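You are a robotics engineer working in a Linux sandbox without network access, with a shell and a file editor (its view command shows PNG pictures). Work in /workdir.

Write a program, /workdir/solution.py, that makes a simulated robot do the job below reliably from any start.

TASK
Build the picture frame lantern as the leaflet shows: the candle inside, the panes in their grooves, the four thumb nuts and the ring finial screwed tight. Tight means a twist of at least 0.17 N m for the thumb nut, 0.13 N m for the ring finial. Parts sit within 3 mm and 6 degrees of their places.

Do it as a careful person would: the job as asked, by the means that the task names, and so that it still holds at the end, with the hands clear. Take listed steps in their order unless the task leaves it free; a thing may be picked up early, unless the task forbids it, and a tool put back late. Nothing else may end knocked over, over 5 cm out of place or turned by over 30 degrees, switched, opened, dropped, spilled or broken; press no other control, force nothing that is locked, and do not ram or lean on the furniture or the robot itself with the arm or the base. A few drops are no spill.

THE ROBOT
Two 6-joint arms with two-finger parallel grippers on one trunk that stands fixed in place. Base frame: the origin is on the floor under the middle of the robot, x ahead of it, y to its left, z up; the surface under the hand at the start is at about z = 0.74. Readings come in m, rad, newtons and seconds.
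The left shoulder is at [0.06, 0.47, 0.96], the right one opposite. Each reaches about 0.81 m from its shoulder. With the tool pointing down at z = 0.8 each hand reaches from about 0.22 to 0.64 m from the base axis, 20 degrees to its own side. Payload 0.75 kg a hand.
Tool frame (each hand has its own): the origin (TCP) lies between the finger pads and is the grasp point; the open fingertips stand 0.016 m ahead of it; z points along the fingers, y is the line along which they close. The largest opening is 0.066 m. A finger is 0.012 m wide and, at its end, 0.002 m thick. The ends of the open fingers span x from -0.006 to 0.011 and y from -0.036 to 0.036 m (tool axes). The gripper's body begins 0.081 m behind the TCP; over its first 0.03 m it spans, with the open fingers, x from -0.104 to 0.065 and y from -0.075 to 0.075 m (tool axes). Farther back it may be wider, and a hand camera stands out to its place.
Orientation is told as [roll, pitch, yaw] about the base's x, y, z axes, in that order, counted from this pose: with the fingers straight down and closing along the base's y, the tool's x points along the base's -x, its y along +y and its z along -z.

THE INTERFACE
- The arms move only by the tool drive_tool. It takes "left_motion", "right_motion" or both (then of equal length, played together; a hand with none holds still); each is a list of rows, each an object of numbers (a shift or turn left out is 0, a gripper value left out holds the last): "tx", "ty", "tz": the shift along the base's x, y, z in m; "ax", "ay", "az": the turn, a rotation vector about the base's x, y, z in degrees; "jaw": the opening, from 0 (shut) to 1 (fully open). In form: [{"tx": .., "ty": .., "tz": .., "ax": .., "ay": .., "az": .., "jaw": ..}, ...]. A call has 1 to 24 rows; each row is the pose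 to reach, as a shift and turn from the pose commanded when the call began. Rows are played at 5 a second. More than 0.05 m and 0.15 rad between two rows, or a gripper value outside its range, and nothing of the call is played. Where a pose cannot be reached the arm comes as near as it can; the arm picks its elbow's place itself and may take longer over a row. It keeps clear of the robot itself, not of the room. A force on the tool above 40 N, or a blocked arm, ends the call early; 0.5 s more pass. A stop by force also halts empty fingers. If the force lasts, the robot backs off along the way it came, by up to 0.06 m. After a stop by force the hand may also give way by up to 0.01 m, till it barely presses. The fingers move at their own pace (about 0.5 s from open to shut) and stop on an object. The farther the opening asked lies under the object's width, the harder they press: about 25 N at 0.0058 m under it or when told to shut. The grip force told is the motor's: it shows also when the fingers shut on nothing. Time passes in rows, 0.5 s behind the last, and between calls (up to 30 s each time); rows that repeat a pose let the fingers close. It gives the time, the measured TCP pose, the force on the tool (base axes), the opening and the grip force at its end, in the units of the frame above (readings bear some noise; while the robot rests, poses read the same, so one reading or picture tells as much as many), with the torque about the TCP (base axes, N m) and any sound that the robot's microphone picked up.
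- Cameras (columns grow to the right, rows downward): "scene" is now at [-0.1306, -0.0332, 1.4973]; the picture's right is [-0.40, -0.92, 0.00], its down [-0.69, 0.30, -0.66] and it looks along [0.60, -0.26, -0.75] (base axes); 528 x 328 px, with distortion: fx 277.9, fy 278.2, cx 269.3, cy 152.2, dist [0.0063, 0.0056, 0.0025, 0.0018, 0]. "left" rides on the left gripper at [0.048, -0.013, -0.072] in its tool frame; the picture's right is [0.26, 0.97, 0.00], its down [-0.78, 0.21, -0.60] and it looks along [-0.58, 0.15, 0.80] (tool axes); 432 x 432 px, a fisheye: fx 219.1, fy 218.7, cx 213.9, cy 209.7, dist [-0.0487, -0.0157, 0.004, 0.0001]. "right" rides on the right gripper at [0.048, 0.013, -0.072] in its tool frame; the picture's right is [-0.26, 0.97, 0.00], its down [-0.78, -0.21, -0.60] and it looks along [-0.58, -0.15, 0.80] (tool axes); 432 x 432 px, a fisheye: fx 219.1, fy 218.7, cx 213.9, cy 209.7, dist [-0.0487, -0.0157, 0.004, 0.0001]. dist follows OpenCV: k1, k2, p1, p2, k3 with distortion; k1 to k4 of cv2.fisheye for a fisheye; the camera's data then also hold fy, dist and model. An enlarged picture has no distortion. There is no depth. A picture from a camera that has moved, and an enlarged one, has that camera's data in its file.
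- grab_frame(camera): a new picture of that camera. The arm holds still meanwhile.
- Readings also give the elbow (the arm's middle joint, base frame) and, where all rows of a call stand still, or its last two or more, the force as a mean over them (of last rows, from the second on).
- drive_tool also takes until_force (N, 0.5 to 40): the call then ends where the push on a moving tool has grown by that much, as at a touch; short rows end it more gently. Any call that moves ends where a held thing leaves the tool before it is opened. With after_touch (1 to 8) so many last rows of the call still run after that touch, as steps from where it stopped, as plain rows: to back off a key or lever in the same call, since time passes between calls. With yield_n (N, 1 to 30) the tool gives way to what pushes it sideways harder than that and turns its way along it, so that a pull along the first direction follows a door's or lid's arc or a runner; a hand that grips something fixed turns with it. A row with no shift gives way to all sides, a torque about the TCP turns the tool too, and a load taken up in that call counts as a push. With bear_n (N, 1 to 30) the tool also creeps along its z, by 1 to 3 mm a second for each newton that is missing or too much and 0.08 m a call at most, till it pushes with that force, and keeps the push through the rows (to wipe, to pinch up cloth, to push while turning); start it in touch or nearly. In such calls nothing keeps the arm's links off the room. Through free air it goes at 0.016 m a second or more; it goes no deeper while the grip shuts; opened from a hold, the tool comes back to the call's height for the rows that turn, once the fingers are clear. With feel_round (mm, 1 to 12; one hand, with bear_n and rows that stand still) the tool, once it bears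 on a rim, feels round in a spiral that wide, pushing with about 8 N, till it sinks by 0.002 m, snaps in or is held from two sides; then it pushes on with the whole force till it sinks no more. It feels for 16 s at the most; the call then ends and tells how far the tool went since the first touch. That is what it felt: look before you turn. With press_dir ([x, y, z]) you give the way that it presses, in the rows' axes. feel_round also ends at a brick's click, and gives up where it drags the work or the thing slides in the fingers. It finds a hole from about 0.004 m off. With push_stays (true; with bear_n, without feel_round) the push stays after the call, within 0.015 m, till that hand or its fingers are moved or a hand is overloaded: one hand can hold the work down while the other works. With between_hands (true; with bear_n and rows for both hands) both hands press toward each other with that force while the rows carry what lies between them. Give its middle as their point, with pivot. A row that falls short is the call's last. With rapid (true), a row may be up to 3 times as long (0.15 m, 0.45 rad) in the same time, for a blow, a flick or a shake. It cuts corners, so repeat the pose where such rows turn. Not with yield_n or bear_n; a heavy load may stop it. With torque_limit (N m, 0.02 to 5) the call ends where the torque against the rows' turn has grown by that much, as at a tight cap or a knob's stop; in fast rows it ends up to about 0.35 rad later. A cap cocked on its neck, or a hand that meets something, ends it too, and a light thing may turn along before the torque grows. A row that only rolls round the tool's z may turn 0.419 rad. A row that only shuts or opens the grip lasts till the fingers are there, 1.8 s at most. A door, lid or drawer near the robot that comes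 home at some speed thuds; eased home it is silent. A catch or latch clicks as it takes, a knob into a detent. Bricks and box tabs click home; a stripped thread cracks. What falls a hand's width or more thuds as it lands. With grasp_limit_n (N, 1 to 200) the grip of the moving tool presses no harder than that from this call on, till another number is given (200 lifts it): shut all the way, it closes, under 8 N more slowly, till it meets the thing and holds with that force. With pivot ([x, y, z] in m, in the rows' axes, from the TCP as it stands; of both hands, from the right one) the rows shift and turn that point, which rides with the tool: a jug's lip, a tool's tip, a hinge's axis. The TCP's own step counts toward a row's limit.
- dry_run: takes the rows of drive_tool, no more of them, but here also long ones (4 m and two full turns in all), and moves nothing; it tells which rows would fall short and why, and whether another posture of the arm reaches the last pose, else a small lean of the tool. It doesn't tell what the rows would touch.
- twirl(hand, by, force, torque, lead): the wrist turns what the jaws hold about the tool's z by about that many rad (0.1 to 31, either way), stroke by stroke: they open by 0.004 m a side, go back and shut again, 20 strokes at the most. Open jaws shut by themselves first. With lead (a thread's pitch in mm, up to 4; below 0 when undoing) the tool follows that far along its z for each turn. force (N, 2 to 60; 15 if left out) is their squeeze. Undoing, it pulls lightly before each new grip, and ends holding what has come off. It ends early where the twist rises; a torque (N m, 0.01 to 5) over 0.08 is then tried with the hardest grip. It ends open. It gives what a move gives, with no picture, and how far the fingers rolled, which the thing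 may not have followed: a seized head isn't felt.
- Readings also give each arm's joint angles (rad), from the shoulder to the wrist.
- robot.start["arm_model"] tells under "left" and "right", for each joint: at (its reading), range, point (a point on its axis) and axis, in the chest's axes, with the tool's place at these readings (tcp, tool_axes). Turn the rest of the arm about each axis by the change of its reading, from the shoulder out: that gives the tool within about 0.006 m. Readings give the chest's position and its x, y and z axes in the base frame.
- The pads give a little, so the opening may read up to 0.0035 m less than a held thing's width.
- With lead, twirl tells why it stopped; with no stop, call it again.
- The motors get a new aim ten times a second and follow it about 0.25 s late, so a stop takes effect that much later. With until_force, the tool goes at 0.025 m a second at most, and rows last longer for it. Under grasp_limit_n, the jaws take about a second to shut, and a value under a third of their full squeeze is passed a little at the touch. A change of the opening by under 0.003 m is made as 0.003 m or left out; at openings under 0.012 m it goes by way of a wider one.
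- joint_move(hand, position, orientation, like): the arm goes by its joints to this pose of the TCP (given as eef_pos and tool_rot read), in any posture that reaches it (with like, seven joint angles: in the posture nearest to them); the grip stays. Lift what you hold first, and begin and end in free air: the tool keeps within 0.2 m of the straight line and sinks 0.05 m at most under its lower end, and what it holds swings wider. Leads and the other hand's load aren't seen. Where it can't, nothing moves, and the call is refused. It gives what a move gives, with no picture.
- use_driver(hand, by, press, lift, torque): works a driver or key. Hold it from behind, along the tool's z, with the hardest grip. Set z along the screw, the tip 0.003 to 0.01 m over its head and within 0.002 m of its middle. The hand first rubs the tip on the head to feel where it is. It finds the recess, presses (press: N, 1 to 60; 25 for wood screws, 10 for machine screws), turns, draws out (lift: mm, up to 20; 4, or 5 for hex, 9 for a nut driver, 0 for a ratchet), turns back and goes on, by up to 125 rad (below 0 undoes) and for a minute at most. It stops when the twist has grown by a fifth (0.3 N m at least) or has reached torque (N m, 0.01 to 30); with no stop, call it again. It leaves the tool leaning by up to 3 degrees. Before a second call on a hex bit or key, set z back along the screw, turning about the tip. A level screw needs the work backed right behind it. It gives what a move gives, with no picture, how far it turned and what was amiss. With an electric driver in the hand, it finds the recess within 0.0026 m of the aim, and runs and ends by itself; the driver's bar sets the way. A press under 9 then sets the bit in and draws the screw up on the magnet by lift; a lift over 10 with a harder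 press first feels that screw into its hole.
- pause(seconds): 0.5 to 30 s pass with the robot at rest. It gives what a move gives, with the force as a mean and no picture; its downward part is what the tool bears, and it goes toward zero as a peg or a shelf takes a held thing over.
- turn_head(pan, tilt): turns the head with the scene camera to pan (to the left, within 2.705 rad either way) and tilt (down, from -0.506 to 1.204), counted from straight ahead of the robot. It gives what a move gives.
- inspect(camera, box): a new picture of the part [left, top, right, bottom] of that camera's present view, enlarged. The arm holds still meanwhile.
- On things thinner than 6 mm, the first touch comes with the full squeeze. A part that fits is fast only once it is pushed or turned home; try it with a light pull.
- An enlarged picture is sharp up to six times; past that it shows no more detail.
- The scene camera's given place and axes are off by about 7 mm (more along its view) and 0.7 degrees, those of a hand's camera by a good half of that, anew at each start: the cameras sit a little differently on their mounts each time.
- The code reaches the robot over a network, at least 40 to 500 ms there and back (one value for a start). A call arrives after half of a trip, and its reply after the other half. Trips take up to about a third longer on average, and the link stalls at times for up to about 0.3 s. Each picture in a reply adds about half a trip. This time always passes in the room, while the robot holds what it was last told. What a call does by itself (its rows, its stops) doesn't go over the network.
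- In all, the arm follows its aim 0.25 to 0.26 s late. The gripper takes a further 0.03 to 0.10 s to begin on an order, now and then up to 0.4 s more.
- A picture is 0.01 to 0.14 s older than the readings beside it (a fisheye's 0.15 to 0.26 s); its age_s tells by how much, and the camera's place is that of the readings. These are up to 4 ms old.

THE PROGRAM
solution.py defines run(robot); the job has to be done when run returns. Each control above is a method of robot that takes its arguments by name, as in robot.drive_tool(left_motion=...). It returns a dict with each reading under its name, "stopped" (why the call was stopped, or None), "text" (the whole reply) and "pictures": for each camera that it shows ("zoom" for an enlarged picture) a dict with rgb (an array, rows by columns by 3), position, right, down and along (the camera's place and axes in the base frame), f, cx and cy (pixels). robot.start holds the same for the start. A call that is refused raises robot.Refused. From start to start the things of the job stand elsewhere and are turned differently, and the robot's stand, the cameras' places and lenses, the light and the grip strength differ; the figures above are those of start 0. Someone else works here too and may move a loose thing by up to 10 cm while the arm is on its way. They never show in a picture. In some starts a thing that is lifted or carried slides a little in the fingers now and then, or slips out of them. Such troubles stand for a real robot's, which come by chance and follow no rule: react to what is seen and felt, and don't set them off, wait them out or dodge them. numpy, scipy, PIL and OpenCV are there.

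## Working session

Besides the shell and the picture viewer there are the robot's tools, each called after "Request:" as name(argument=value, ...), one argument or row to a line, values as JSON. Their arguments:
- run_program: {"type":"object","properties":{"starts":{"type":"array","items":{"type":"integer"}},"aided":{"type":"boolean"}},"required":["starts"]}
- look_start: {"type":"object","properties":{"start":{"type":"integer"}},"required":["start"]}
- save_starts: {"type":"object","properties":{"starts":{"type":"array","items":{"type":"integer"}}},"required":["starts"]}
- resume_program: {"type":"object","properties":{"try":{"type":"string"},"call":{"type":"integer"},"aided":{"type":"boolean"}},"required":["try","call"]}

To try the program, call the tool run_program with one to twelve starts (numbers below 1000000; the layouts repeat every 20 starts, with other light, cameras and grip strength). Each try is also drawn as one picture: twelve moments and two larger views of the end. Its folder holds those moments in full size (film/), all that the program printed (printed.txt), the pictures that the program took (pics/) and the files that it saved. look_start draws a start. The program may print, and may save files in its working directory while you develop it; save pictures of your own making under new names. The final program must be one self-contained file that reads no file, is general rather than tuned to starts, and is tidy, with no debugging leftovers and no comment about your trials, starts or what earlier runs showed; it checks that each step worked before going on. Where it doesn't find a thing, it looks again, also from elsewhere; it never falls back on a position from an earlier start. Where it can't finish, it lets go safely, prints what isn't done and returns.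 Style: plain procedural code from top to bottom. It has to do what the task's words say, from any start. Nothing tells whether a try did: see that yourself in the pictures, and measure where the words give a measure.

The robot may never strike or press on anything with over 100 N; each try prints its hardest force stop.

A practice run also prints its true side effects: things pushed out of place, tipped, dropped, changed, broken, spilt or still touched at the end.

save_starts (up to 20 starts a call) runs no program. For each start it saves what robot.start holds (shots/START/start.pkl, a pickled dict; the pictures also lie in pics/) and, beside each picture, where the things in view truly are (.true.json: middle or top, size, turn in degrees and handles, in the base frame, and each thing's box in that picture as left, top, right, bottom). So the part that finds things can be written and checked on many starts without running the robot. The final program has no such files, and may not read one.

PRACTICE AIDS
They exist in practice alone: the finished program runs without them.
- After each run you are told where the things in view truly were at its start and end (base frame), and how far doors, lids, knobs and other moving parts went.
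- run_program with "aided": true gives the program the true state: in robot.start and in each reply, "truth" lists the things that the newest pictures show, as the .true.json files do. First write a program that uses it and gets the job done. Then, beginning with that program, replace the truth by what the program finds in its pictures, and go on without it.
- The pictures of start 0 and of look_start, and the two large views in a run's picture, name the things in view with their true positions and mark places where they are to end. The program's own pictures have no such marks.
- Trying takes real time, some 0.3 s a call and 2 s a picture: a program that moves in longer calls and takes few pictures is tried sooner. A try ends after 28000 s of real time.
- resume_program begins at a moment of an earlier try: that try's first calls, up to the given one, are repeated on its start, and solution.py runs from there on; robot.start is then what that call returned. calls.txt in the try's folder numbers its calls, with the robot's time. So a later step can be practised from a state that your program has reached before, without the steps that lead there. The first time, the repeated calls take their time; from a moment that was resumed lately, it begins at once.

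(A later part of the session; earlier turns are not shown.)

```bash
cd /workdir; cat src/00_head.py src/30_arm.py
```

```text
"""Builds the picture frame lantern.

The cutting mat's printed grid is the reference for all measuring: it gives the true pose of a
camera from one picture, and with that each arm is calibrated. Parts are found and measured by
fitting their edges to pictures. Lengths are in m and poses are 4 x 4 matrices in the world frame,
which is the robot's base frame levelled on the mat. Part shapes are written in mm.
"""
from itertools import product
from types import SimpleNamespace

import cv2
import numpy as np
from scipy import ndimage
from scipy.spatial import ConvexHull
from scipy.spatial.transform import Rotation

MM = 0.001
DEG = np.pi / 180
X, Y, Z = np.eye(3)
S = SimpleNamespace()  # everything that is learnt during a run


class Trouble(Exception):
    """A step did not work."""


def amended(record, **changes):
    return SimpleNamespace(**{**vars(record), **changes})


# ---------------------------------------------------------------- poses

def frame(rotation=np.eye(3), position=(0, 0, 0)):
    pose = np.eye(4)
    pose[:3, :3] = rotation
    pose[:3, 3] = position
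    return pose


def turn(vector):
    return Rotation.from_rotvec(vector).as_matrix()


def shift(x=0.0, y=0.0, z=0.0):
    return frame(position=(x, y, z))


def spin(angle, axis=Z):
    return frame(turn(angle * axis))


def inverse(pose):
    return np.linalg.inv(pose)


def apply(pose, points):
    return np.asarray(points) @ pose[:3, :3].T + pose[:3, 3]


def placed(points, poses):
    """The points at each of many poses."""
    return points @ poses[:, :3, :3].transpose(0, 2, 1) + poses[:, None, :3, 3]


def moved(poses, vectors):
    """Shifts a pose, or each of many."""
    poses = poses.copy()
    poses[..., :3, 3] += vectors
    return poses


def nudge(pose, step):
    """Shifts a pose by step[:3] and turns it about its own origin by step[3:]."""
    return frame(turn(step[3:]) @ pose[:3, :3], pose[:3, 3] + step[:3])


def gap(goal, pose):
    """The step that nudges pose to goal."""
    rotation = Rotation.from_matrix(goal[:3, :3] @ pose[:3, :3].T)
    return np.r_[goal[:3, 3] - pose[:3, 3], rotation.as_rotvec()]


def norm(vectors):
    return np.linalg.norm(vectors, axis=-1)


def unit(vectors):
    return vectors / np.maximum(norm(vectors), 1e-12)[..., None]


def wrap(value, period):
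    return (value + period / 2) % period - period / 2


def heading(pose):
    return np.arctan2(pose[1, 0], pose[0, 0])


def tilt(pose):
    return np.arccos(np.clip(pose[2, 2], -1, 1))


def upright(pose):
    return shift(*pose[:3, 3]) @ spin(heading(pose))


def spread(lateral, height, lean, yaw):
    """Standard deviations of a pose, given in mm and degrees."""
    return np.array([lateral * MM, lateral * MM, height * MM, lean * DEG, lean * DEG, yaw * DEG])


# ---------------------------------------------------------------- arms

JOINTS = [0, 1, 3, 4, 5, 6]
OPEN = 0.066
LINK, HAND = 0.303, 0.2  # the length of the upper arm and of the forearm, and from the wrist to the TCP
CRANK = 0.195  # how far the upper arm leans at the shoulder's zero
FINGERS_DOWN = frame(np.diag([-1.0, 1.0, -1.0]))
SLACK = np.array([5.5, 11.5, 7.0, 2.5, 1.5, 5.0]) * 1e-3  # how far friction lets each joint trail its aim
SOFTNESS = np.array([0, 38, 30, 95, 30, 0]) * 1e-3  # how far the hand's weight bends each joint, for each m of lever
ENCODER_NOISE = 0.5e-3
CALIBRATION_DOUBT = np.r_[[0.04] * 6, [4 * MM] * 3, [0.008] * 3, [0.02] * 3, [0.01] * 3]


def make_arm(name, start):
    model, chest = start["arm_model"][name], np.array(start["chest position"])
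    left, _, right = np.linalg.svd(np.array(model["tool_axes"]).T)
    arm = SimpleNamespace(
        name=name, at=np.array(model["at"])[JOINTS], limits=np.array(model["range"])[JOINTS],
        pivots=np.array(model["point"])[JOINTS] + chest, axes=unit(np.array(model["axis"])[JOINTS]),
        end=frame(left @ right, np.array(model["tcp"]) + chest),
        calibration=np.zeros(18), sightings=[], correction=np.zeros(6), sag=np.zeros(6),
        drags=[0.05], held=None, grip=None, width=0, release=0, lens=make_view(start["pictures"][name]))
    read_arm(arm, start)
    arm.aim = arm.joints.copy()
    arm.mount = inverse(forward(arm, arm.joints)[0]) @ arm.lens.told
    return arm


def read_arm(arm, reply):
    told = frame(Rotation.from_euler("xyz", reply[arm.name + "_tool_rot"]).as_matrix(), reply[arm.name + "_eef_pos"])
    arm.joints = np.array(reply[arm.name + "_joint angles"])[JOINTS]
    pose, slope = forward(arm, arm.joints)
    scale = np.array([5, 5, 5, 1, 1, 1.0])
    slope, miss = slope * scale[:, None], gap(told @ FINGERS_DOWN, pose) * scale
    arm.joints += np.linalg.solve(slope.T @ slope + np.eye(6), slope.T @ miss)
    arm.opening, arm.squeeze = reply[arm.name + "_grip_width"], reply[arm.name + "_finger_force"]
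    arm.force, arm.torque = np.array(reply[arm.name + "_ft_force"]), np.array(reply[arm.name + "_moment"])


def forward(arm, joints):
    """The tool's pose at these joint angles, and its slope with respect to them."""
    rotations = turn(arm.axes * (joints - arm.at)[:, None])
    pose, pivots, axes = np.eye(4), [], []
    for rotation, pivot, axis in zip(rotations, arm.pivots, arm.axes):
        pivots.append(apply(pose, pivot))
        axes.append(pose[:3, :3] @ axis)
        pose = pose @ frame(rotation, pivot - rotation @ pivot)
    pose = pose @ arm.end
    return pose, np.c_[np.cross(axes, pose[:3, 3] - pivots), axes].T


def stand(arm):
    return nudge(np.eye(4), arm.calibration[12:])


def zeros(arm):
    return arm.calibration[:6] + arm.correction


def tool_pose(arm, joints=None):
    """Where the tool truly is."""
    return stand(arm) @ forward(arm, (arm.joints if joints is None else joints) + zeros(arm))[0]


def camera_mount(arm):
    return nudge(arm.mount, arm.calibration[6:12])


def solve_joints(arm, goal, joints):
    """The joint readings at which the tool is truly at goal, or None."""
    goal, joints = inverse(stand(arm)) @ goal, joints + zeros(arm)
    for _ in range(40):
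        pose, slope = forward(arm, joints)
        miss = gap(goal, pose)
        if norm(miss) < 1e-6:
            joints = joints - zeros(arm)
            inside = (joints > arm.limits[:, 0] + 0.05) & (joints < arm.limits[:, 1] - 0.05)
            return joints if inside.all() and joints[2] > 0.3 else None
        step = np.linalg.solve(slope.T @ slope + 1e-6 * np.eye(6), slope.T @ miss)
        joints = joints + step * min(1, 0.4 / abs(step).max())
    return None


def camera_slopes(arm, joints):
    """The camera's pose and its slopes with respect to the joints and to the calibration."""
    tool, by_joints = forward(arm, joints + arm.calibration[:6])
    camera = stand(arm) @ tool @ camera_mount(arm)
    by_joints[:3] += np.cross(by_joints[3:].T, apply(tool, camera_mount(arm)[:3, 3]) - tool[:3, 3]).T
    by_stand = np.eye(6)
    by_stand[:3, 3:] = np.cross(np.eye(3), camera[:3, 3]).T
    return camera, by_joints, np.c_[by_joints, np.kron(np.eye(2), tool[:3, :3]), by_stand]


def calibrate(arm):
    """Fits the joints' zeros, the camera's mount and the arm's stand to all camera poses seen so far."""
    for _ in range(3):
        total = np.diag(CALIBRATION_DOUBT ** -2)
        pull = -total @ arm.calibration
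        for joints, seen in arm.sightings:
            camera, by_joints, slope = camera_slopes(arm, joints)
            weight = np.linalg.inv(np.linalg.inv(seen.certainty) + by_joints @ by_joints.T * ENCODER_NOISE ** 2)
            miss = gap(seen.pose, camera)
            weight /= 1 + miss @ weight @ miss / 30
            total += slope.T @ weight @ slope
            pull += slope.T @ weight @ miss
        arm.calibration += np.linalg.solve(total, pull)


def command(name, **arguments):
    reply = getattr(S.robot, name)(**arguments)
    for arm in S.arms:
        if arm.name + "_eef_pos" in reply:
            read_arm(arm, reply)
            if arm.held is not None:
                arm.held.pose = tool_pose(arm) @ inverse(arm.grip)
    return reply


def play(arm, aims, jaw, **options):
    """Plays joint aims as the rows of one call; tells whether all of them were played."""
    start = forward(arm, arm.aim)[0]
    rows = []
    for aim in aims:
        step = gap(forward(arm, aim)[0], start)
        rows.append(dict(zip(("tx", "ty", "tz", "ax", "ay", "az"), map(float, np.r_[step[:3], step[3:] / DEG]))))
        if jaw is not None:
            rows[-1]["jaw"] = float(np.clip(jaw / OPEN, 0, 1))
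    reply = command("drive_tool", **{arm.name + "_motion": rows}, **options)
    done = not reply["stopped"] and "out of reach" not in reply["text"]
    arm.aim = aims[-1].copy() if done else arm.joints.copy()
    if arm.held is not None and "left the tool" in (reply["stopped"] or ""):
        lose_hold(arm)
    return done


def lose_hold(arm):
    part, arm.held = arm.held, None
    part.lost = True
    raise Trouble(f"the {part.kind.name} is not in the hand")


def drive(arm, aims, jaw=None, **options):
    """Plays joint aims, with rows between those that lie far apart; tells whether all of them were played."""
    rows = [arm.aim]
    for aim in aims:
        step, change = gap(forward(arm, aim)[0], forward(arm, rows[-1])[0]), abs(aim - rows[-1])
        angle = change[5] / 0.41 if change[:5].max() < 1e-9 else max(norm(step[3:]), change.max() / 3) / 0.14
        rows += list(np.linspace(rows[-1], aim, int(max(norm(step[:3]) / 0.045, angle)) + 2)[1:])
    return all(play(arm, rows[first:first + 24], jaw, **options) for first in range(1, len(rows), 24))


def take_over(arm):
    """Rows count from the commanded pose. A move to a stated pose, the present one, makes that known."""
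    pose, arm.aim = forward(arm, arm.joints)[0], arm.joints.copy()
    orientation = Rotation.from_matrix((pose @ FINGERS_DOWN)[:3, :3]).as_euler("xyz")
    command("joint_move", hand=arm.name, position=pose[:3, 3].tolist(), orientation=orientation.tolist(),
            like=np.insert(arm.joints, 2, 0).tolist())


def postures(arm, tools):
    """Rough joint angles, with the elbow up, for many tool poses, and how far the wrist is from the shoulder."""
    tools, side = inverse(stand(arm)) @ tools, arm.axes[0, 2]
    wrists = tools[:, :3, 3] - HAND * tools[:, :3, 2] - arm.pivots[1]
    stretch, bearing = norm(wrists), np.arctan2(wrists[:, 1], wrists[:, 0])
    slope, bend = np.arccos(wrists[:, 2] / stretch), np.arccos((stretch / (2 * LINK)).clip(0, 1))
    cos, sin = np.cos(bearing)[:, None], np.sin(bearing)[:, None]
    ahead, across, up = cos * tools[:, 0] + sin * tools[:, 1], cos * tools[:, 1] - sin * tools[:, 0], tools[:, 2]
    cos, sin = np.cos(slope + bend)[:, None], np.sin(slope + bend)[:, None]
    below, along = cos * ahead - sin * up, sin * ahead + cos * up
    joints = np.c_[side * bearing, slope - bend - CRANK, 2 * bend + CRANK, side * np.arctan2(across[:, 2], below[:, 2]),
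                   np.arccos(along[:, 2].clip(-1, 1)), side * np.arctan2(along[:, 1], -along[:, 0])]
    return joints - zeros(arm), stretch


def reach(arm, goal):
    """The joint readings for a tool pose in the arm's usual posture, or None."""
    return solve_joints(arm, goal, postures(arm, goal[None])[0][0])


def straight(arm, goal):
    """The joint path on which the tool goes straight to goal."""
    path = [arm.joints]
    start = tool_pose(arm, path[0])
    step = gap(goal, start)
    count = int(max(norm(step[:3]) / 0.01, norm(step[3:]) / 0.1)) + 1
    for number in range(1, count + 1):
        path.append(solve_joints(arm, nudge(start, step * number / count), path[-1]))
        if path[-1] is None:
            raise Trouble("a pose is out of reach")
    return path[1:]


def aim_for(arm, joints, ways=0):
    """The aim that brings the joints to these angles against gravity, and against friction if they come these ways."""
    pose, slope = forward(arm, joints)
    levers = slope[2] + np.cross(slope[3:].T, -0.1 * pose[:3, 2])[:, 2]
    return joints + arm.sag + SOFTNESS * levers + SLACK * ways


def follow(arm, path, jaw=None, pace=1.0, **options):
    """Moves along a joint path, easing out. Each joint is led by what its friction holds it back."""
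    corners = np.array([arm.joints, *path])
    fine = np.concatenate([np.linspace(a, b, int(abs(b - a).max() / 0.05) + 1, endpoint=False)
                           for a, b in zip(corners, corners[1:])] + [corners[-1:]])
    poses = [forward(arm, joints)[0] for joints in fine]
    steps = np.array([gap(b, a) for a, b in zip(poses, poses[1:])])
    time = np.r_[0, np.cumsum(np.maximum(norm(steps[:, :3]) / 0.03 / pace, norm(steps[:, 3:]) / 0.1) + 1e-9)]
    ticks = time[-1] * (1 - np.linspace(1, 0, int(1.4 * time[-1]) + 3) ** 1.4)
    rows = np.array([np.interp(ticks, time, column) for column in fine.T]).T
    aims, lead, ways = [], arm.aim - corners[0], np.zeros(6)
    for before, joints in zip(rows, rows[1:]):
        ways = np.where(abs(joints - before) > 2e-4, np.sign(joints - before), ways)
        aims.append(np.where(ways == 0, joints + lead, aim_for(arm, joints, ways)))
    return drive(arm, aims + aims[-1:] * 2, jaw, **options)


def learn_sag(arm, ways):
    """Learns where the joints rest about their aim, after a free move in these directions."""
    surprise = abs(ways) * (arm.aim - aim_for(arm, arm.joints, ways))
    arm.sag += surprise - np.clip(0.4 * surprise, -4e-3, 4e-3)
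    _sag(arm, ways)


def move(arm, path, jaw=None, pace=1.0):
    """Follows a path through free air."""
    before = ([arm.joints] + list(path))[-2]
    if not follow(arm, path, jaw, pace):
        raise Trouble(f"the {arm.name} arm was stopped on its way")
    learn_sag(arm, np.sign(path[-1] - before) * (abs(path[-1] - before) > 0.004))
```

```bash
cd /workdir; cat src/75_hunt.py; cat dev/lg.sh dev/final.py dev/build.sh dev/r1.py dev/lib.py; ls runs | tail -20
```

```text
# ---------------------------------------------------------------- finding a part that has fallen or was moved

CELL = 3 * MM


def viewpoints(centre):
    """Takes the hands to poses from which they see a place from several sides, and yields the arm at each."""
    count = 0
    for arm in sorted(S.arms, key=lambda arm: norm(arm.pivots[1] - centre)):
        mount = camera_mount(arm)
        ray = FINGERS_DOWN[:3, :3] @ mount[:3, :3] @ rays(arm.lens, np.reshape(GRID_BOX, (2, 2)).mean(0))
        bearing = np.arctan2(*(arm.pivots[1] - centre)[1::-1])
        for side, slope in ((0, 30), (75, 30), (-75, 30), (150, 18), (-150, 18), (0, 0), (40, 42), (-40, 42)):
            sight = -apply(spin(bearing + side * DEG) @ spin(slope * DEG, Y), Z)
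            rotation = frame(turn(unit(np.cross(ray, sight)) * np.arccos(ray @ sight))) @ FINGERS_DOWN
            tool = shift(*centre - 0.33 * sight - apply(rotation, mount[:3, 3])) @ rotation
            tool = shift(z=max(clear_height(None) + 0.03 - tool[2, 3], 0)) @ tool
            if count < 4 and strain(arm, tool[None], 0)[0] < np.inf:
                move(arm, [reach(arm, tool)], OPEN)
                count += 1
                yield arm
        park(arm)
        if count > 2:
            return


def check_places(view):
    """Measures the lantern and the racks anew. A loose part that is no longer in its place counts as lost."""
    for parts in [built()] + [[part] for part in known() if not part.built and part.kind is not PEG]:
        form, others = joined(parts) if parts[0].built else parts[0].kind.racked, in_the_way(parts)
        fit = fit_shape([(view, others)], form, parts[0].pose, spread(3, 0.3, 0.3, 3))
        note("check", parts[0].kind.name, fit.share, gap(fit.pose, parts[0].pose) * 1000)
        if parts[0].built and fit.share < 0.3:
            fit = search(view, BASE, [np.eye(4)], known(*parts)) or fit
        if fit.share > 0.3 and (parts[0].built or parts[0].kind not in KINDS):
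            carry_along(parts, upright(fit.pose))
        elif 0 < fit.share < 0.25 and parts[0].kind in KINDS[1:]:
            parts[0].lost = True


def find_news(view, fingers):
    """Notes the edges in a picture that nothing known explains, and for each pixel the odds of an unknown thing."""
    mat = shape(block(S.mat / MM, (S.mat - MAT * Z) / MM))
    maps = edge_maps(view)
    old, taken = np.zeros(maps.shape, bool), ~silhouette(view, mat, np.eye(4))
    for form, pose in [(part.kind.form, part.pose) for part in known()] + [(mat, np.eye(4))]:
        seen, points, _ = visible_edges(view, form, pose, [])
        tangents, length = form.edges[seen, 3:6] @ pose[:3, :3].T, min(form.radius / 14, 0.03)
        for along in np.linspace(-length, length, int(length / MM) + 2):
            old[edge_spots(view, points + along * tangents, tangents)] = True
        taken |= form is not mat and silhouette(view, form, pose)
    blind = view.rgb[..., 2] == 0
    for form, pose, _ in fingers:
        blind |= silhouette(view, form, pose)
    blind = ndimage.maximum_filter(blind, 11)
    view.news = maps * ~ndimage.maximum_filter(old, (3, 5, 5), mode="wrap") * ~blind
    blue = ndimage.binary_closing(is_blue(view.plain), border_value=1)
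    strange = ndimage.binary_opening(~blue & ~ndimage.maximum_filter(taken, 5) & ~blind)
    odds = np.maximum(strange, view.news.max(0)) - ndimage.minimum_filter(blue, 5) * 1.5
    view.odds = np.pad(ndimage.gaussian_filter(ndimage.maximum_filter(odds, 3), 1)[1:-1, 1:-1], 1)


def evidence(views, centre):
    """The odds of an unknown thing in each cell round a place, and the cells."""
    low = np.maximum(centre - 0.17, S.mat.min(0) - [0.02, 0.06, 0.012])
    high = np.minimum(centre + [0.17, 0.17, 0.24], S.mat.max(0) + [0.06, 0.06, 0.25])
    cells = np.stack(np.meshgrid(*map(np.arange, low, high, [CELL] * 3), indexing="ij"), -1)
    odds = np.mean([view.odds[nearest_pixels(view, cells)] for view, _ in views], 0)
    odds[cells[..., 2] < ground(cells) - CELL] = -1
    for part in known():
        near = norm(cells - apply(part.pose, part.kind.form.middle)) < part.kind.form.radius
        odds[near] -= inside(cells[near], part.kind.form, part.pose, -MM)
    return np.pad(odds[1:-1, 1:-1, 1:-1], 1, constant_values=-1), cells


def scatter(form, odds, cells, chance, count):
    """Random poses that put a point of a shape in a likely cell. Half of them stand or lie level."""
    weights = (odds - 0.5 * odds.max()).clip(0).ravel() ** 2
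    angles = chance.uniform(0, 2 * np.pi, (count, 3))
    angles[:, 1] = np.arccos(chance.uniform(-1, 1, count))
    angles[::2, 1:] = chance.integers(0, 4, (count // 2, 2)) * np.pi / 2
    poses = np.tile(np.eye(4), (count, 1, 1))
    poses[:, :3, :3] = Rotation.from_euler("ZYZ", angles).as_matrix()
    spots = cells.reshape(-1, 3)[chance.choice(odds.size, count, p=weights / weights.sum())]
    poses[:, :3, 3] = spots - placed(chance.choice(form.edges[:, :3], (count, 1)), poses)[:, 0]
    return poses


def climb(form, poses, score, chance, sizes, counts):
    """Improves unlike poses by random steps of shrinking size, while fewer and fewer go on; gives the best first."""
    for size, count in zip(np.geomspace(*sizes, 8), np.geomspace(*counts, 8).astype(int)):
        poses = poses[np.argsort(-score(poses, size))]
        extents = (placed(form.corners[::len(form.corners) // 40 | 1], poses) @ CUBE.T).max(1)
        unlike = np.unique(extents // (2 * size + 3 * MM), axis=0, return_index=True)[1]
        poses = poses[np.sort(unlike)[:count]]
        for _ in range(4):
            trials = np.repeat(poses[:, None], int(np.sqrt(counts[0] / count) * 3), 1)
            steps = chance.normal(size=(*trials.shape[:2], 6)) * size * np.repeat([0.6, 0.8 / form.radius], 3)
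            steps[:, 0] = 0
            trials[..., :3, 3] += trials[..., :3, :3] @ form.middle + steps[..., :3]
            turned = turn(steps[..., 3:].reshape(-1, 3)).reshape(len(poses), -1, 3, 3)
            trials[..., :3, :3] = turned @ poses[:, None, :3, :3]
            trials[..., :3, 3] -= trials[..., :3, :3] @ form.middle
            scores = score(trials.reshape(-1, 4, 4), size).reshape(len(poses), -1)
            poses = trials[np.arange(len(poses)), scores.argmax(1)]
    return poses[np.argsort(-score(poses, sizes[1]))]


def find_anywhere(views, form, centre, guesses):
    """The best fit of a shape, near one of the guesses or in any other pose, to what is new in pictures of a place."""
    chance, (odds, cells) = np.random.default_rng(S.hunts), evidence(views, centre)
    edges = chance.permutation(form.edges)[:64]
    soft = ndimage.gaussian_filter(ndimage.maximum_filter(odds, 2), 0.7)
    blurred = {blur: [ndimage.gaussian_filter(ndimage.maximum_filter(view.news, (1, blur, blur)),
                                              (0.5, blur / 2, blur / 2), mode="wrap") for view, _ in views]
               for blur in (1, 3)}

    def filling(poses, size, count=32):
        index = ((placed(edges[:count, :3], poses) - cells[0, 0, 0]) / CELL + 0.5).astype(int)
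        return (soft if size > CELL else odds).ravel()[np.ravel_multi_index(index.T, odds.shape, "clip")].mean(0)

    def matching(poses, size):
        points, tangents, total = placed(edges[:, :3], poses), edges[:, 3:6] @ poses[:, :3, :3].transpose(0, 2, 1), 0
        for (view, _), maps in zip(views, blurred[3 if size > 1.2 * MM else 1]):
            sideways = edges[:, 6:] * unit(np.cross(tangents, points - view.pose[:3, 3]))
            total += maps[edge_spots(view, points + sideways, tangents)].mean(1) / len(views)
        return total + 0.3 * filling(poses, 0)

    poses = np.concatenate([poses[np.argsort(-filling(poses, 1, 16))[:1000]]
                            for poses in (scatter(form, odds, cells, chance, 100000) for _ in range(6))])
    if form.radius > 0.04:
        poses = climb(form, poses, filling, chance, (7 * MM, 2 * MM), (4000, 600))
    poses = climb(form, poses, matching, chance, (3 * MM, 0.5 * MM), (600, 24))
    others = [(part.kind.form, part.pose, 0.5 * MM) for part in known()]
    views = [(view, others + fingers) for view, fingers in views]
    fits = [fit_shape(views, form, pose, spread(1.5, 1.5, 2, 2)) for pose in [*poses, *guesses]]
    for fit in fits:
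        fit.novelty = matching(fit.pose[None], 0)[0]
        fit.merit = fit.share * min(fit.count / 150, 1) * np.sqrt(np.clip(fit.novelty / 0.5, 0, 1.5))
    return max(fits, key=lambda fit: fit.merit)


def confirm(part):
    """Measures a found part in close pictures from several sides, and tells its ends apart."""
    form, views = part.kind.form, []
    for arm in viewpoints(apply(part.pose, form.middle)):
        look(arm)
        views += sights(arm, [part], False)
    views.append((close_up(None, apply(part.pose, form.corners)), in_the_way([part])))
    fits = [fit_shape(views, form, pose, spread(1.5, 1.5, 2, 2)) for pose in (part.pose, flipped(form, part.pose))]
    fit = max(fits, key=lambda fit: (fit.share - 0.3) * fit.count + 15 * fit.pose[2, 2])
    note("CONFIRM", part.kind.name, [((one.share - 0.3) * one.count, one.pose[2, 2]) for one in fits], fit.shares, (apply(fit.pose, form.middle) - [0, 0, S.grid[2, 3]]) * 1000, fit.pose[:3, 2])
    shot("confirm", views, form, fit.pose)
    part.pose = flipped(form, fit.pose) if part.kind.reversible and fit.pose[2, 2] < 0 else fit.pose
    if is_level(part) and abs(part.pose[2, 3] - S.grid[2, 3]) < MM:
        part.pose = shift(z=S.grid[2, 3] - part.pose[2, 3]) @ upright(part.pose)
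    part.heights = [part.pose[2, 3]]
    part.lost = fit.share < (0.3 if part.kind is RING else 0.42)


def hunt(part, seat):
    """Looks for a lost part where it was last and in its seat, then all over the mat."""
    last = apply(part.pose, part.kind.form.middle)
    places = np.linspace(*S.mat[np.argsort(S.mat[:, 1])].reshape(2, 2, 3).mean(1), 9)[1::2]
    guesses = [seat] + [holder.pose for holder in known() if holder.kind is HOLDER and part.kind is PANE]
    for centre in [last, *places[np.argsort(norm(places - last))]]:
        centre, S.hunts = np.r_[centre[:2], S.grid[2, 3] + 0.03], S.hunts + 1
        views = [(S.overview, [])] + [(look(arm), hand_shapes(tool_pose(arm), arm.opening, 2 * MM)[:2])
                                      for arm in viewpoints(centre)]
        for view, fingers in views:
            find_news(view, fingers)
        fit = find_anywhere(views, part.kind.form, centre, guesses)
        note("HUNT", part.kind.name, centre * 1000, fit.share, fit.novelty, fit.merit, fit.pose[:3, 3] * 1000, fit.pose[:3, 2])
        keep_views(views, part)
        if fit.merit > 0.33:
            part.pose = fit.pose
            confirm(part)
            if not part.lost:
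                return
#!/bin/bash
# short view of a run's log
grep -v "\] look\|\] inch\|\] cal\|\] cell\|\] found" /workdir/runs/$1*/log.txt | sed 's/  */ /g' | cut -c1-${2:-150}
"""src without the logging lines -> solution.py"""
import glob,re,ast,sys
text=''.join(open(f).read() for f in sorted(glob.glob('/workdir/src/*.py')))
lines=[l for l in text.split('\n') if not re.match(r'\s+(note|shot|checkpoint|_sag|keep_views)\(',l)]
text=re.sub(r'\n{4,}','\n\n\n','\n'.join(lines)); ast.parse(text)
open(sys.argv[1] if len(sys.argv)>1 else '/workdir/solution.py','w').write(text)
for n,l in enumerate(text.split('\n'),1):
    if len(l)>120: print(n,len(l),l.strip()[:200])
print(len(text.split('\n')),'lines')
#!/bin/bash
# usage: build.sh [experiment file]
cd /workdir
cat src/*.py > solution.py
if [ -n "$1" ]; then cat dev/devtools.py "$1" >> solution.py; fi
python3 -c "import ast;ast.parse(open('/workdir/solution.py').read())"
python3 dev/undefined.py
exec(open('/workdir/dev/h0.py').read().split('_run = run')[0])
def ortho(p):
    l, _, r = np.linalg.svd(p[:3, :3]); return frame(l @ r, p[:3, 3])
def run(robot):
    restore('/workdir/runs/034_start24/cp_0958_step18.pkl'); S.robot = robot
    for p in S.parts: p.pose = ortho(p.pose)
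    for step in LEAFLET[:18]: step.support = the(step.on)
    S.parts[0].pose[2, 3] = S.grid[2, 3]
    try: install(LEAFLET[18])
    except Trouble as e: note('TROUBLE', e)
    checkpoint('end'); withdraw(S.builder)
import sys,glob,json,pickle,time,re
from PIL import Image
import os
for f in sorted(glob.glob('/workdir/src/*.py')):
    exec(compile(open(f).read(),f,'exec'))
from plot import panel,sheet
np.set_printoptions(precision=2,suppress=True,linewidth=170)
S.grid=shift(0.003,-0.007,0.746); S.misprint=np.zeros((2,200))
def load(path):
    c=json.load(open(path+'.json')); c={k:(np.array(v) if isinstance(v,list) else v) for k,v in c.items()}
    c['rgb']=np.array(Image.open(path+'.png').convert('RGB')); return make_view(c)
def overlay(view,items,scale=2,crop=None):
    im=cv2.resize(np.asarray(view.rgb).clip(0,255).astype(np.uint8),None,fx=scale,fy=scale,interpolation=cv2.INTER_CUBIC); allp=[]
    for it in items:
        form,pose,others=it[:3]; col=it[3] if len(it)>3 else (255,0,0)
        _,p,a=visible_edges(view,form,pose,others)
        if not len(p): continue
        uv=(project(view,p)+0.5)*scale-0.5; allp.append(uv)
        for u in uv: cv2.circle(im,(int(u[0]*16),int(u[1]*16)),14,col,-1,cv2.LINE_AA,4)
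    if crop and allp:
        a=np.concatenate(allp); c=(a.min(0)+a.max(0))/2; r=(a.max(0)-a.min(0)).max()/2+15
        M=np.array([[crop/2/r,0,crop/2-c[0]*crop/2/r],[0,crop/2/r,crop/2-c[1]*crop/2/r]])
        im=cv2.warpAffine(np.asarray(view.rgb).clip(0,255).astype(np.uint8),M@np.array([[scale,0,(scale-1)/2],[0,scale,(scale-1)/2],[0,0,1]]),(crop,crop),flags=cv2.INTER_CUBIC)
        for it,uv in zip([i for i in items],allp):
            for u in uv@M[:,:2].T+M[:,2]: cv2.circle(im,(int(u[0]*16),int(u[1]*16)),14,it[3] if len(it)>3 else (255,0,0),-1,cv2.LINE_AA,4)
    return im

def note(*a): print(*[round(float(x), 2) if isinstance(x, (float, np.floating)) else x for x in a])
def replies(run):
    f=open(f'/workdir/runs/{run}/replies.pkl','rb'); out=[]
    while True:
        try: out.append(pickle.load(f))
        except EOFError: return out
def picture(r):
    p=dict(list(r[2]['pictures'].values())[0]); p['rgb']=cv2.imdecode(p['rgb'],1); return p
class _U(pickle.Unpickler):
    def persistent_load(self, n): return [k for k in KINDS+[HOLDER,CROSS,BARS,PEG] if k.name == n][0]
def restore(path):
    d, n = _U(open(path, 'rb')).load(); vars(S).update(d); return n

def shot(*a,**k): pass
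def _sag(*a): pass
def checkpoint(*a): pass
def resume(run,n,path=None):
    """state before call n+1 of a run (made by rp.py), with the following replies fed to command()"""
    run=os.path.basename(glob.glob('/workdir/runs/'+run+'*')[0])
    path=path or (glob.glob(f'/workdir/runs/{run}/cp_{n:04d}_*')+glob.glob(f'/tmp/cp/{run}/cp_{n:04d}_*'))[0]
    restore(path)
    for st,p in zip(LEAFLET,S._steps): st.part=p
    it=iter(replies(run)[n:])
    class R:
        def __getattr__(s,call):
            def f(**k):
                r=next(it); assert r[0]==call,(r[0],call); d=dict(r[2]); d['pictures']={c:{**p,'rgb':cv2.imdecode(p['rgb'],1)} for c,p in d['pictures'].items()}; return d
            return f
    S.robot=R()
def keep_views(*a): pass
S.hunts=0
037_start48
037_start49
037_start50
037_start51
038_start52
038_start53
038_start54
038_start55
038_start56
038_start57
039_start58
039_start59
040_start60
040_start61
040_start62
040_start63
040_start64
040_start65
040_start66
040_start67
```

```bash
cd /workdir; bash dev/lg.sh 040_start61 170 | grep -n "thumb\|roll\|TWIST\|HEIGHT\|TROUBLE\|seat" | sed -n '/PLAN thumb/,$p' | head -120
```

```text
279:[527 756s] PLAN thumb nut right 1.79 [0. 0. 7.5] [ 0.49 -0.12 0.87] yaw 0.02 0.17 lean 0.12 0.01 tilt 0.12 0.01 open 38.0
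280:[531 760s] fit thumb nut [0.77 0.63] [ 0.34 0.22 0.08 -2.17 -2.56 -0. ]
285:[536 770s] closed thumb nut 20.7 24.8
286:[538 770s] fit thumb nut [0.73] [-0.32 -0.89 -0.05 -1.61 -1.04 0. ]
288:[538 770s] carry thumb nut [ 38.16 68.57 78.97 141.36 171.76 171.76 171.76 171.76 171.76 171.76 171.76 171.76 171.77 171.78 171.78]
289:[544 782s] in hand thumb nut [0.59 0.96] 48 [-0.12 -0.04 -0.03 -1.04 3.24 -0.2 ]
290:[546 782s] seat [0.56 0.61] [ 0.04 0.33 -0.01 -0.21 0.14 0.95]
294:[553 791s] in hand thumb nut [0.62 0.23] 42 [-0.01 0.01 0.01 -0.82 2.66 -0.11]
295:[555 791s] seat [0.55 0.61] [ 0.04 0.01 -0.01 -0.2 0.15 -0.73]
301:[562 807s] roll 5.5 True 2.89 [ 0.04 -0.07 0.05] [-1.3 -1.6 0.4] 21.2 6.5
302:[564 811s] roll -5.49 True -2.59 [ 0.03 0.05 -0.03] [3.1 1.1 1.5] 36.4 0.0
303:[565 811s] fit thumb nut [0.71] [ 0.42 0.47 1.14 -0.31 0.67 0. ]
304:[565 811s] HEIGHT [ 0.81 0.08 4.91 0.39 0.1 798.83]
307:[569 820s] roll 5.49 True 2.88 [ 0.06 -0.07 0.05] [-0.4 -0.8 0.5] 21.2 6.7
308:[571 824s] roll -5.49 True -2.59 [ 0.01 0.03 -0.02] [ 5. 3.8 -0.3] 36.4 0.0
309:[572 824s] fit thumb nut [0.74] [ 0.18 -0.72 0.12 -0.03 0.9 0. ]
310:[572 824s] HEIGHT [ 1.15 -0.91 4.35 0.34 0.26 1608.51]
315:[578 837s] roll 5.5 True 2.9 [-0.02 -0.11 0.05] [-2.4 -2.3 -4.4] 21.2 6.7
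316:[580 842s] roll -5.5 True -2.59 [ 0. 0.04 -0.06] [ 1.5 1.3 -0.9] 36.4 0.0
317:[581 842s] fit thumb nut [0.75] [ 1.76 0.08 -2.62 0.31 0.57 0. ]
318:[581 842s] HEIGHT [ 2.57 -2.28 3.77 0.25 0.43 2398.49]
322:[586 852s] roll 5.49 True 2.89 [-0.06 -0.03 0.02] [-1.4 -2.4 0.1] 21.2 6.6
323:[588 857s] roll -5.49 True -2.59 [-0.04 0.05 -0.03] [-1.4 -0.9 0.2] 36.4 0.0
324:[589 857s] fit thumb nut [0.68] [ 1.16 -0.29 -1.6 -0.44 1.15 0. ]
325:[589 857s] HEIGHT [ 3.49 -2.2 2.71 -0.07 -0.59 -3069.56]
328:[593 865s] roll 5.49 True 2.89 [ 0.02 -0.1 0.02] [-2.7 -3.2 0.3] 21.4 6.6
329:[595 870s] roll -5.49 True -2.59 [-0.01 0.02 -0.06] [-1. -0.3 -0.9] 36.4 0.0
330:[596 870s] fit thumb nut [0.73] [ 1.19 -0.53 -1.61 -0.78 0.86 0. ]
331:[596 870s] HEIGHT [ 3.57 -2.82 2. 0.14 -0.46 -2259.86]
336:[602 882s] roll 5.49 True 2.89 [0. 0.02 0.06] [ 0.4 -0.1 -0.1] 21.4 6.7
337:[604 887s] roll -5.5 True -2.59 [ 0.02 0.04 -0.08] [-0.2 0.3 0.3] 35.5 0.0
338:[605 887s] fit thumb nut [0.71] [ 1.73 0.4 -1.92 -0.2 1.07 0. ]
339:[605 887s] HEIGHT [ 4.49 -2.94 1.05 0.27 -0.33 -1455.57]
343:[610 895s] roll 0.5 True -2.1 [ 0.04 -0.17 0.08] [-3.6 -4. -3.4] 21.1 25.2
344:[611 897s] roll 0.5 True -1.6 [-0.1 0.06 0.09] [-0.4 -2. -0.8] 21.1 25.2
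345:[612 898s] roll 0.5 True -1.1 [-0.11 0.05 0.13] [-1. -1.3 0.1] 21.1 25.2
346:[613 900s] roll 0.5 True -0.6 [-0.02 0. 0.07] [2.3 1.6 1.9] 21.1 24.8
347:[614 901s] roll 0.5 True -0.1 [-0.11 0.06 0.03] [4.5 3.1 3.9] 21.1 25.0
348:[615 902s] roll 0.5 True 0.4 [ 0.07 -0.15 0.08] [-3.3 -3.7 -4.3] 21.1 24.8
349:[616 904s] roll 0.5 True 0.9 [-0.01 -0.08 0.09] [-0.1 -0.6 0.4] 20.9 25.6
350:[617 905s] roll 0.5 True 1.4 [ 0.05 -0.13 0.05] [-4.7 -4.3 -4.7] 21.1 25.1
351:[618 906s] roll 0.5 True 1.9 [-0.02 0.15 0.06] [ 2.5 1. -0.5] 20.9 25.2
352:[619 908s] roll 0.5 True 2.4 [ 0.03 -0.21 0.18] [-2.9 -3.7 -3. ] 21.1 24.7
353:[620 909s] roll 0.08 True 2.47 [-0.03 0.06 0.18] [5.3 4.3 4.2] 21.1 24.8
354:[621 910s] roll 0.08 True 2.55 [ 0.01 -0.05 0.12] [ 1. -0.5 -1.2] 21.1 25.3
355:[622 910s] roll 0.08 True 2.64 [ 0.03 -0.05 0.13] [-2.3 -3.1 -3.5] 21.1 24.5
356:[623 911s] roll 0.08 True 2.71 [ 0. -0.15 0.13] [ 0.8 -0.4 -2.3] 20.9 25.0
357:[623 911s] TWIST 0.05 [0.08 0.08 0.08 0.13 0.13] 0.32
358:[625 916s] roll -5.32 True -2.59 [ 0.02 0.02 -0.07] [2.4 2. 0.8] 35.8 0.1
359:[626 916s] fit thumb nut [0.74] [-0.38 -0.64 -0.06 -0.2 1.36 0. ]
360:[626 916s] HEIGHT [ 4.41 -3.79 0.33 0.36 -0.15 -483.57]
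361:[628 918s] roll 0.08 True -2.52 [ 0.02 -0.03 0.08] [0.9 0.3 0.4] 20.5 25.1
362:[629 919s] roll 0.08 True -2.44 [ 0.06 -0.01 0.2 ] [-1.7 -2.2 0.1] 20.7 25.6
363:[630 920s] roll 0.08 True -2.36 [-0.03 0.07 0.19] [5.9 3.7 3.6] 20.9 24.3
364:[631 920s] roll 0.08 True -2.28 [ 0.13 -0.05 0.23] [-4.7 -4.9 -1. ] 20.9 24.8
365:[632 921s] roll 0.08 True -2.2 [-0.06 0.02 0.19] [5.6 4.2 2.6] 21.1 24.9
366:[633 922s] roll 0.08 True -2.12 [ 0.05 -0.09 0.13] [-1.9 -1.3 -0.3] 20.9 24.8
367:[634 923s] roll 0.08 True -2.03 [ 0.06 -0.05 0.15] [-2.6 -3.1 -0.1] 20.9 25.0
368:[635 924s] roll 0.08 True -1.96 [0.01 0.06 0.19] [ 1.3 -0.8 0.1] 20.7 24.4
369:[636 925s] roll 0.08 True -1.88 [-0.08 0.11 0.15] [ 1.5 -1.2 0.1] 20.7 24.7
370:[637 925s] roll 0.08 True -1.8 [ 0.11 -0.17 0.18] [-4. -3.8 -0.2] 20.7 24.5
371:[638 926s] roll 0.08 True -1.72 [-0.06 0.07 0.14] [4. 2.7 3.5] 20.7 25.3
372:[639 928s] roll 0.5 True -1.22 [ 0.09 -0.17 0.11] [-4. -3. -0.2] 20.9 25.2
373:[639 928s] TWIST 0.06 [0.14 0.14 0.14 0.15 0.18] 1.38
374:[641 930s] roll -1.39 True -2.59 [ 0.01 -0.05 -0.02] [-1.5 -0.8 -1. ] 35.8 0.0
375:[642 930s] fit thumb nut [0.09] [-0.69 -1.41 0.08 -0.03 -0.15 0. ]
376:[642 930s] fit thumb nut [0.7] [ 3.88 -5.15 -1.77 -0.96 1.99 -0. ]
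377:[642 930s] HEIGHT [ 8.41 -9.34 0.25 0.21 -0.4 -1860.24]
380:[646 936s] roll 0.08 True -2.53 [0. 0.06 0.2 ] [1.8 1.4 0.6] 20.7 25.5
381:[647 937s] roll 0.08 True -2.45 [0.09 0.02 0.13] [ 1.4 0.7 -0.5] 20.5 24.4
382:[648 937s] roll 0.08 True -2.37 [-0.03 0.09 0.17] [6.2 3.8 2.8] 20.7 24.9
383:[649 938s] roll 0.08 True -2.3 [-0.03 0.03 0.27] [ 5.3 1.1 -0.4] 20.7 24.8
384:[650 939s] roll 0.08 True -2.22 [-0.07 0.04 0.2 ] [7.4 3.5 2.4] 20.7 25.4
385:[651 940s] roll 0.08 True -2.13 [ 0.01 -0.02 0.1 ] [5.3 1.1 0. ] 20.7 25.2
386:[652 940s] roll 0.08 True -2.05 [-0.05 0.07 0.14] [7.1 3.2 2.2] 20.3 25.0
387:[653 941s] roll 0.08 True -1.98 [-0.02 -0.11 0.21] [ 3.5 -0.7 0.6] 20.3 25.3
388:[654 942s] roll 0.08 True -1.89 [-0.08 0.08 0.11] [ 5.9 2.5 -0.1] 20.0 25.2
390:[655 944s] TROUBLE the thumb nut is not in the hand
395:[674 960s] check thumb nut 0.74 [-0.15 0.08 -0.01 0.19 0.43 0.12]
396:[674 960s] check thumb nut 0.69 [-0.12 0.1 -0. 0.01 0.35 0.2 ]
397:[674 960s] check thumb nut 0.72 [-0.1 0.07 -0. 0.08 0.37 0.05]
404:[681 979s] HUNT thumb nut [ 507.61 -134.3 768.65] 0.61 0.45 0.58 [ 499.03 -121.52 874.36] [-0.01 -0. 1. ]
405:[692 1002s] CONFIRM thumb nut [(np.float64(79.85616278138829), np.float64(0.9999307600798876)), (np.float64(50.41060328707671), np.float64(-0.9998854770417239))] [0.6 0.6
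409:[702 1020s] roll -3.27 True -2.59 [ 0.04 0.02 -0.03] [0.8 1.1 0.4] 36.4 0.0
410:[703 1020s] fit thumb nut [0.69] [-0.22 -0.54 0.08 -0.3 1.65 0. ]
411:[703 1020s] HEIGHT [-0.45 -0.38 0.78 -0. 0. 1.01]
415:[708 1029s] roll 0.5 True -2.1 [ 0.07 -0.18 0.1 ] [2. 0.8 0. ] 20.5 24.9
416:[709 1030s] roll 0.5 True -1.61 [-0.07 -0.1 0.04] [8.9 1. 0.9] 17.6 21.3
417:[709 1030s] TWIST 0.04 [0. 0. 0. 0.06] 0
418:[711 1033s] roll -1.0 True -2.6 [ 0. -0.06 -0.1 ] [ 0.5 2.6 -1.8] 36.5 1.8
419:[712 1033s] fit thumb nut [0.04] [-0.21 0.34 -0.1 0.07 0.05 0. ]
420:[712 1033s] fit thumb nut [0.17] [ 6.33 2.07 -0.7 -0.01 0.16 0. ]
421:[712 1033s] TROUBLE the thumb nut is off its thread
426:[732 1053s] check thumb nut 0.74 [-0.09 0.06 -0.01 0.2 0.34 0.07]
427:[732 1053s] check thumb nut 0.71 [-0.15 0.09 -0. -0.02 0.36 0.2 ]
428:[732 1053s] check thumb nut 0.74 [-0.11 0.07 -0.01 0.07 0.37 0.02]
435:[739 1072s] HUNT thumb nut [ 504.38 -128.98 768.65] 0.64 0.5 0.64 [ 492.96 -113.47 874.56] [-0.01 0. 1. ]
436:[750 1095s] CONFIRM thumb nut [(np.float64(73.80630072428619), np.float64(0.9999694146680496)), (np.float64(49.89536821986865), np.float64(-0.9998955036793583))] [0.67 0.
441:[761 1115s] roll -3.29 True -2.59 [ 0. 0. -0.04] [1.8 1.9 1.1] 36.4 0.0
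442:[762 1115s] fit thumb nut [0.67] [-0.17 -0.17 0.04 -0.83 1.52 -0. ]
443:[762 1115s] HEIGHT [-0.52 -0.43 0.78 -0. -0. 4.39]
446:[766 1122s] roll 0.5 True -2.1 [-0.08 0.07 0.12] [6.7 2.9 0.9] 20.3 24.9
448:[767 1124s] TROUBLE the thumb nut is not in the hand
453:[786 1141s] check thumb nut 0.74 [-0.09 0.08 -0.01 0.22 0.38 0.09]
454:[786 1141s] check thumb nut 0.69 [-0.13 0.13 -0. 0.01 0.33 0.25]
455:[786 1141s] check thumb nut 0.74 [-0.16 0.03 -0. 0.08 0.39 0.04]
462:[793 1160s] HUNT thumb nut [ 501.48 -122.3 768.65] 0.64 0.46 0.61 [ 490.9 -107.67 874.52] [-0.01 0. 1. ]
463:[804 1183s] CONFIRM thumb nut [(np.float64(70.19001661234472), np.float64(0.9999504059764722)), (np.float64(54.08010876467793), np.float64(-0.9999087415282701))] [0.56 0.
467:[814 1202s] roll -3.3 True -2.6 [ 0.03 -0.04 -0.02] [-3.8 -2.4 -1. ] 36.4 0.2
468:[815 1202s] fit thumb nut [0.71] [-1.22 -1.02 0.01 -1.47 1.69 -0. ]
469:[815 1202s] HEIGHT [-1.4 -0.86 0.76 0. 0. 3.63]
472:[819 1208s] roll 0.5 True -2.11 [-0.05 -0.02 0.17] [ 0. -2.1 0.3] 20.5 24.9
473:[820 1209s] roll 0.08 True -2.03 [-0.1 0.09 0.21] [6.8 2.9 4.8] 20.5 24.7
474:[821 1210s] roll 0.08 True -1.95 [-0.01 -0.08 0.04] [ 0.8 -0.5 0.3] 20.0 24.9
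475:[821 1210s] TWIST 0.04 [0. 0. 0. 0.13 0.17] 0.16
476:[823 1212s] roll -0.65 True -2.59 [ 0.04 0.04 -0.03] [-3.3 -2.7 -0.8] 35.8 0.1
477:[824 1212s] fit thumb nut [0.14] [ 0.29 0.74 -0.32 0.01 0.51 -0. ]
478:[824 1212s] fit thumb nut [0.76] [-4.57 2.77 -0.38 0.08 1.27 0. ]
479:[824 1212s] HEIGHT [ -0.95 -0.47 0.57 0. -0. -655.08]
482:[828 1218s] roll 0.08 True -2.51 [0. 0.03 0.14] [-2.6 -2.4 0.1] 20.5 25.2
```

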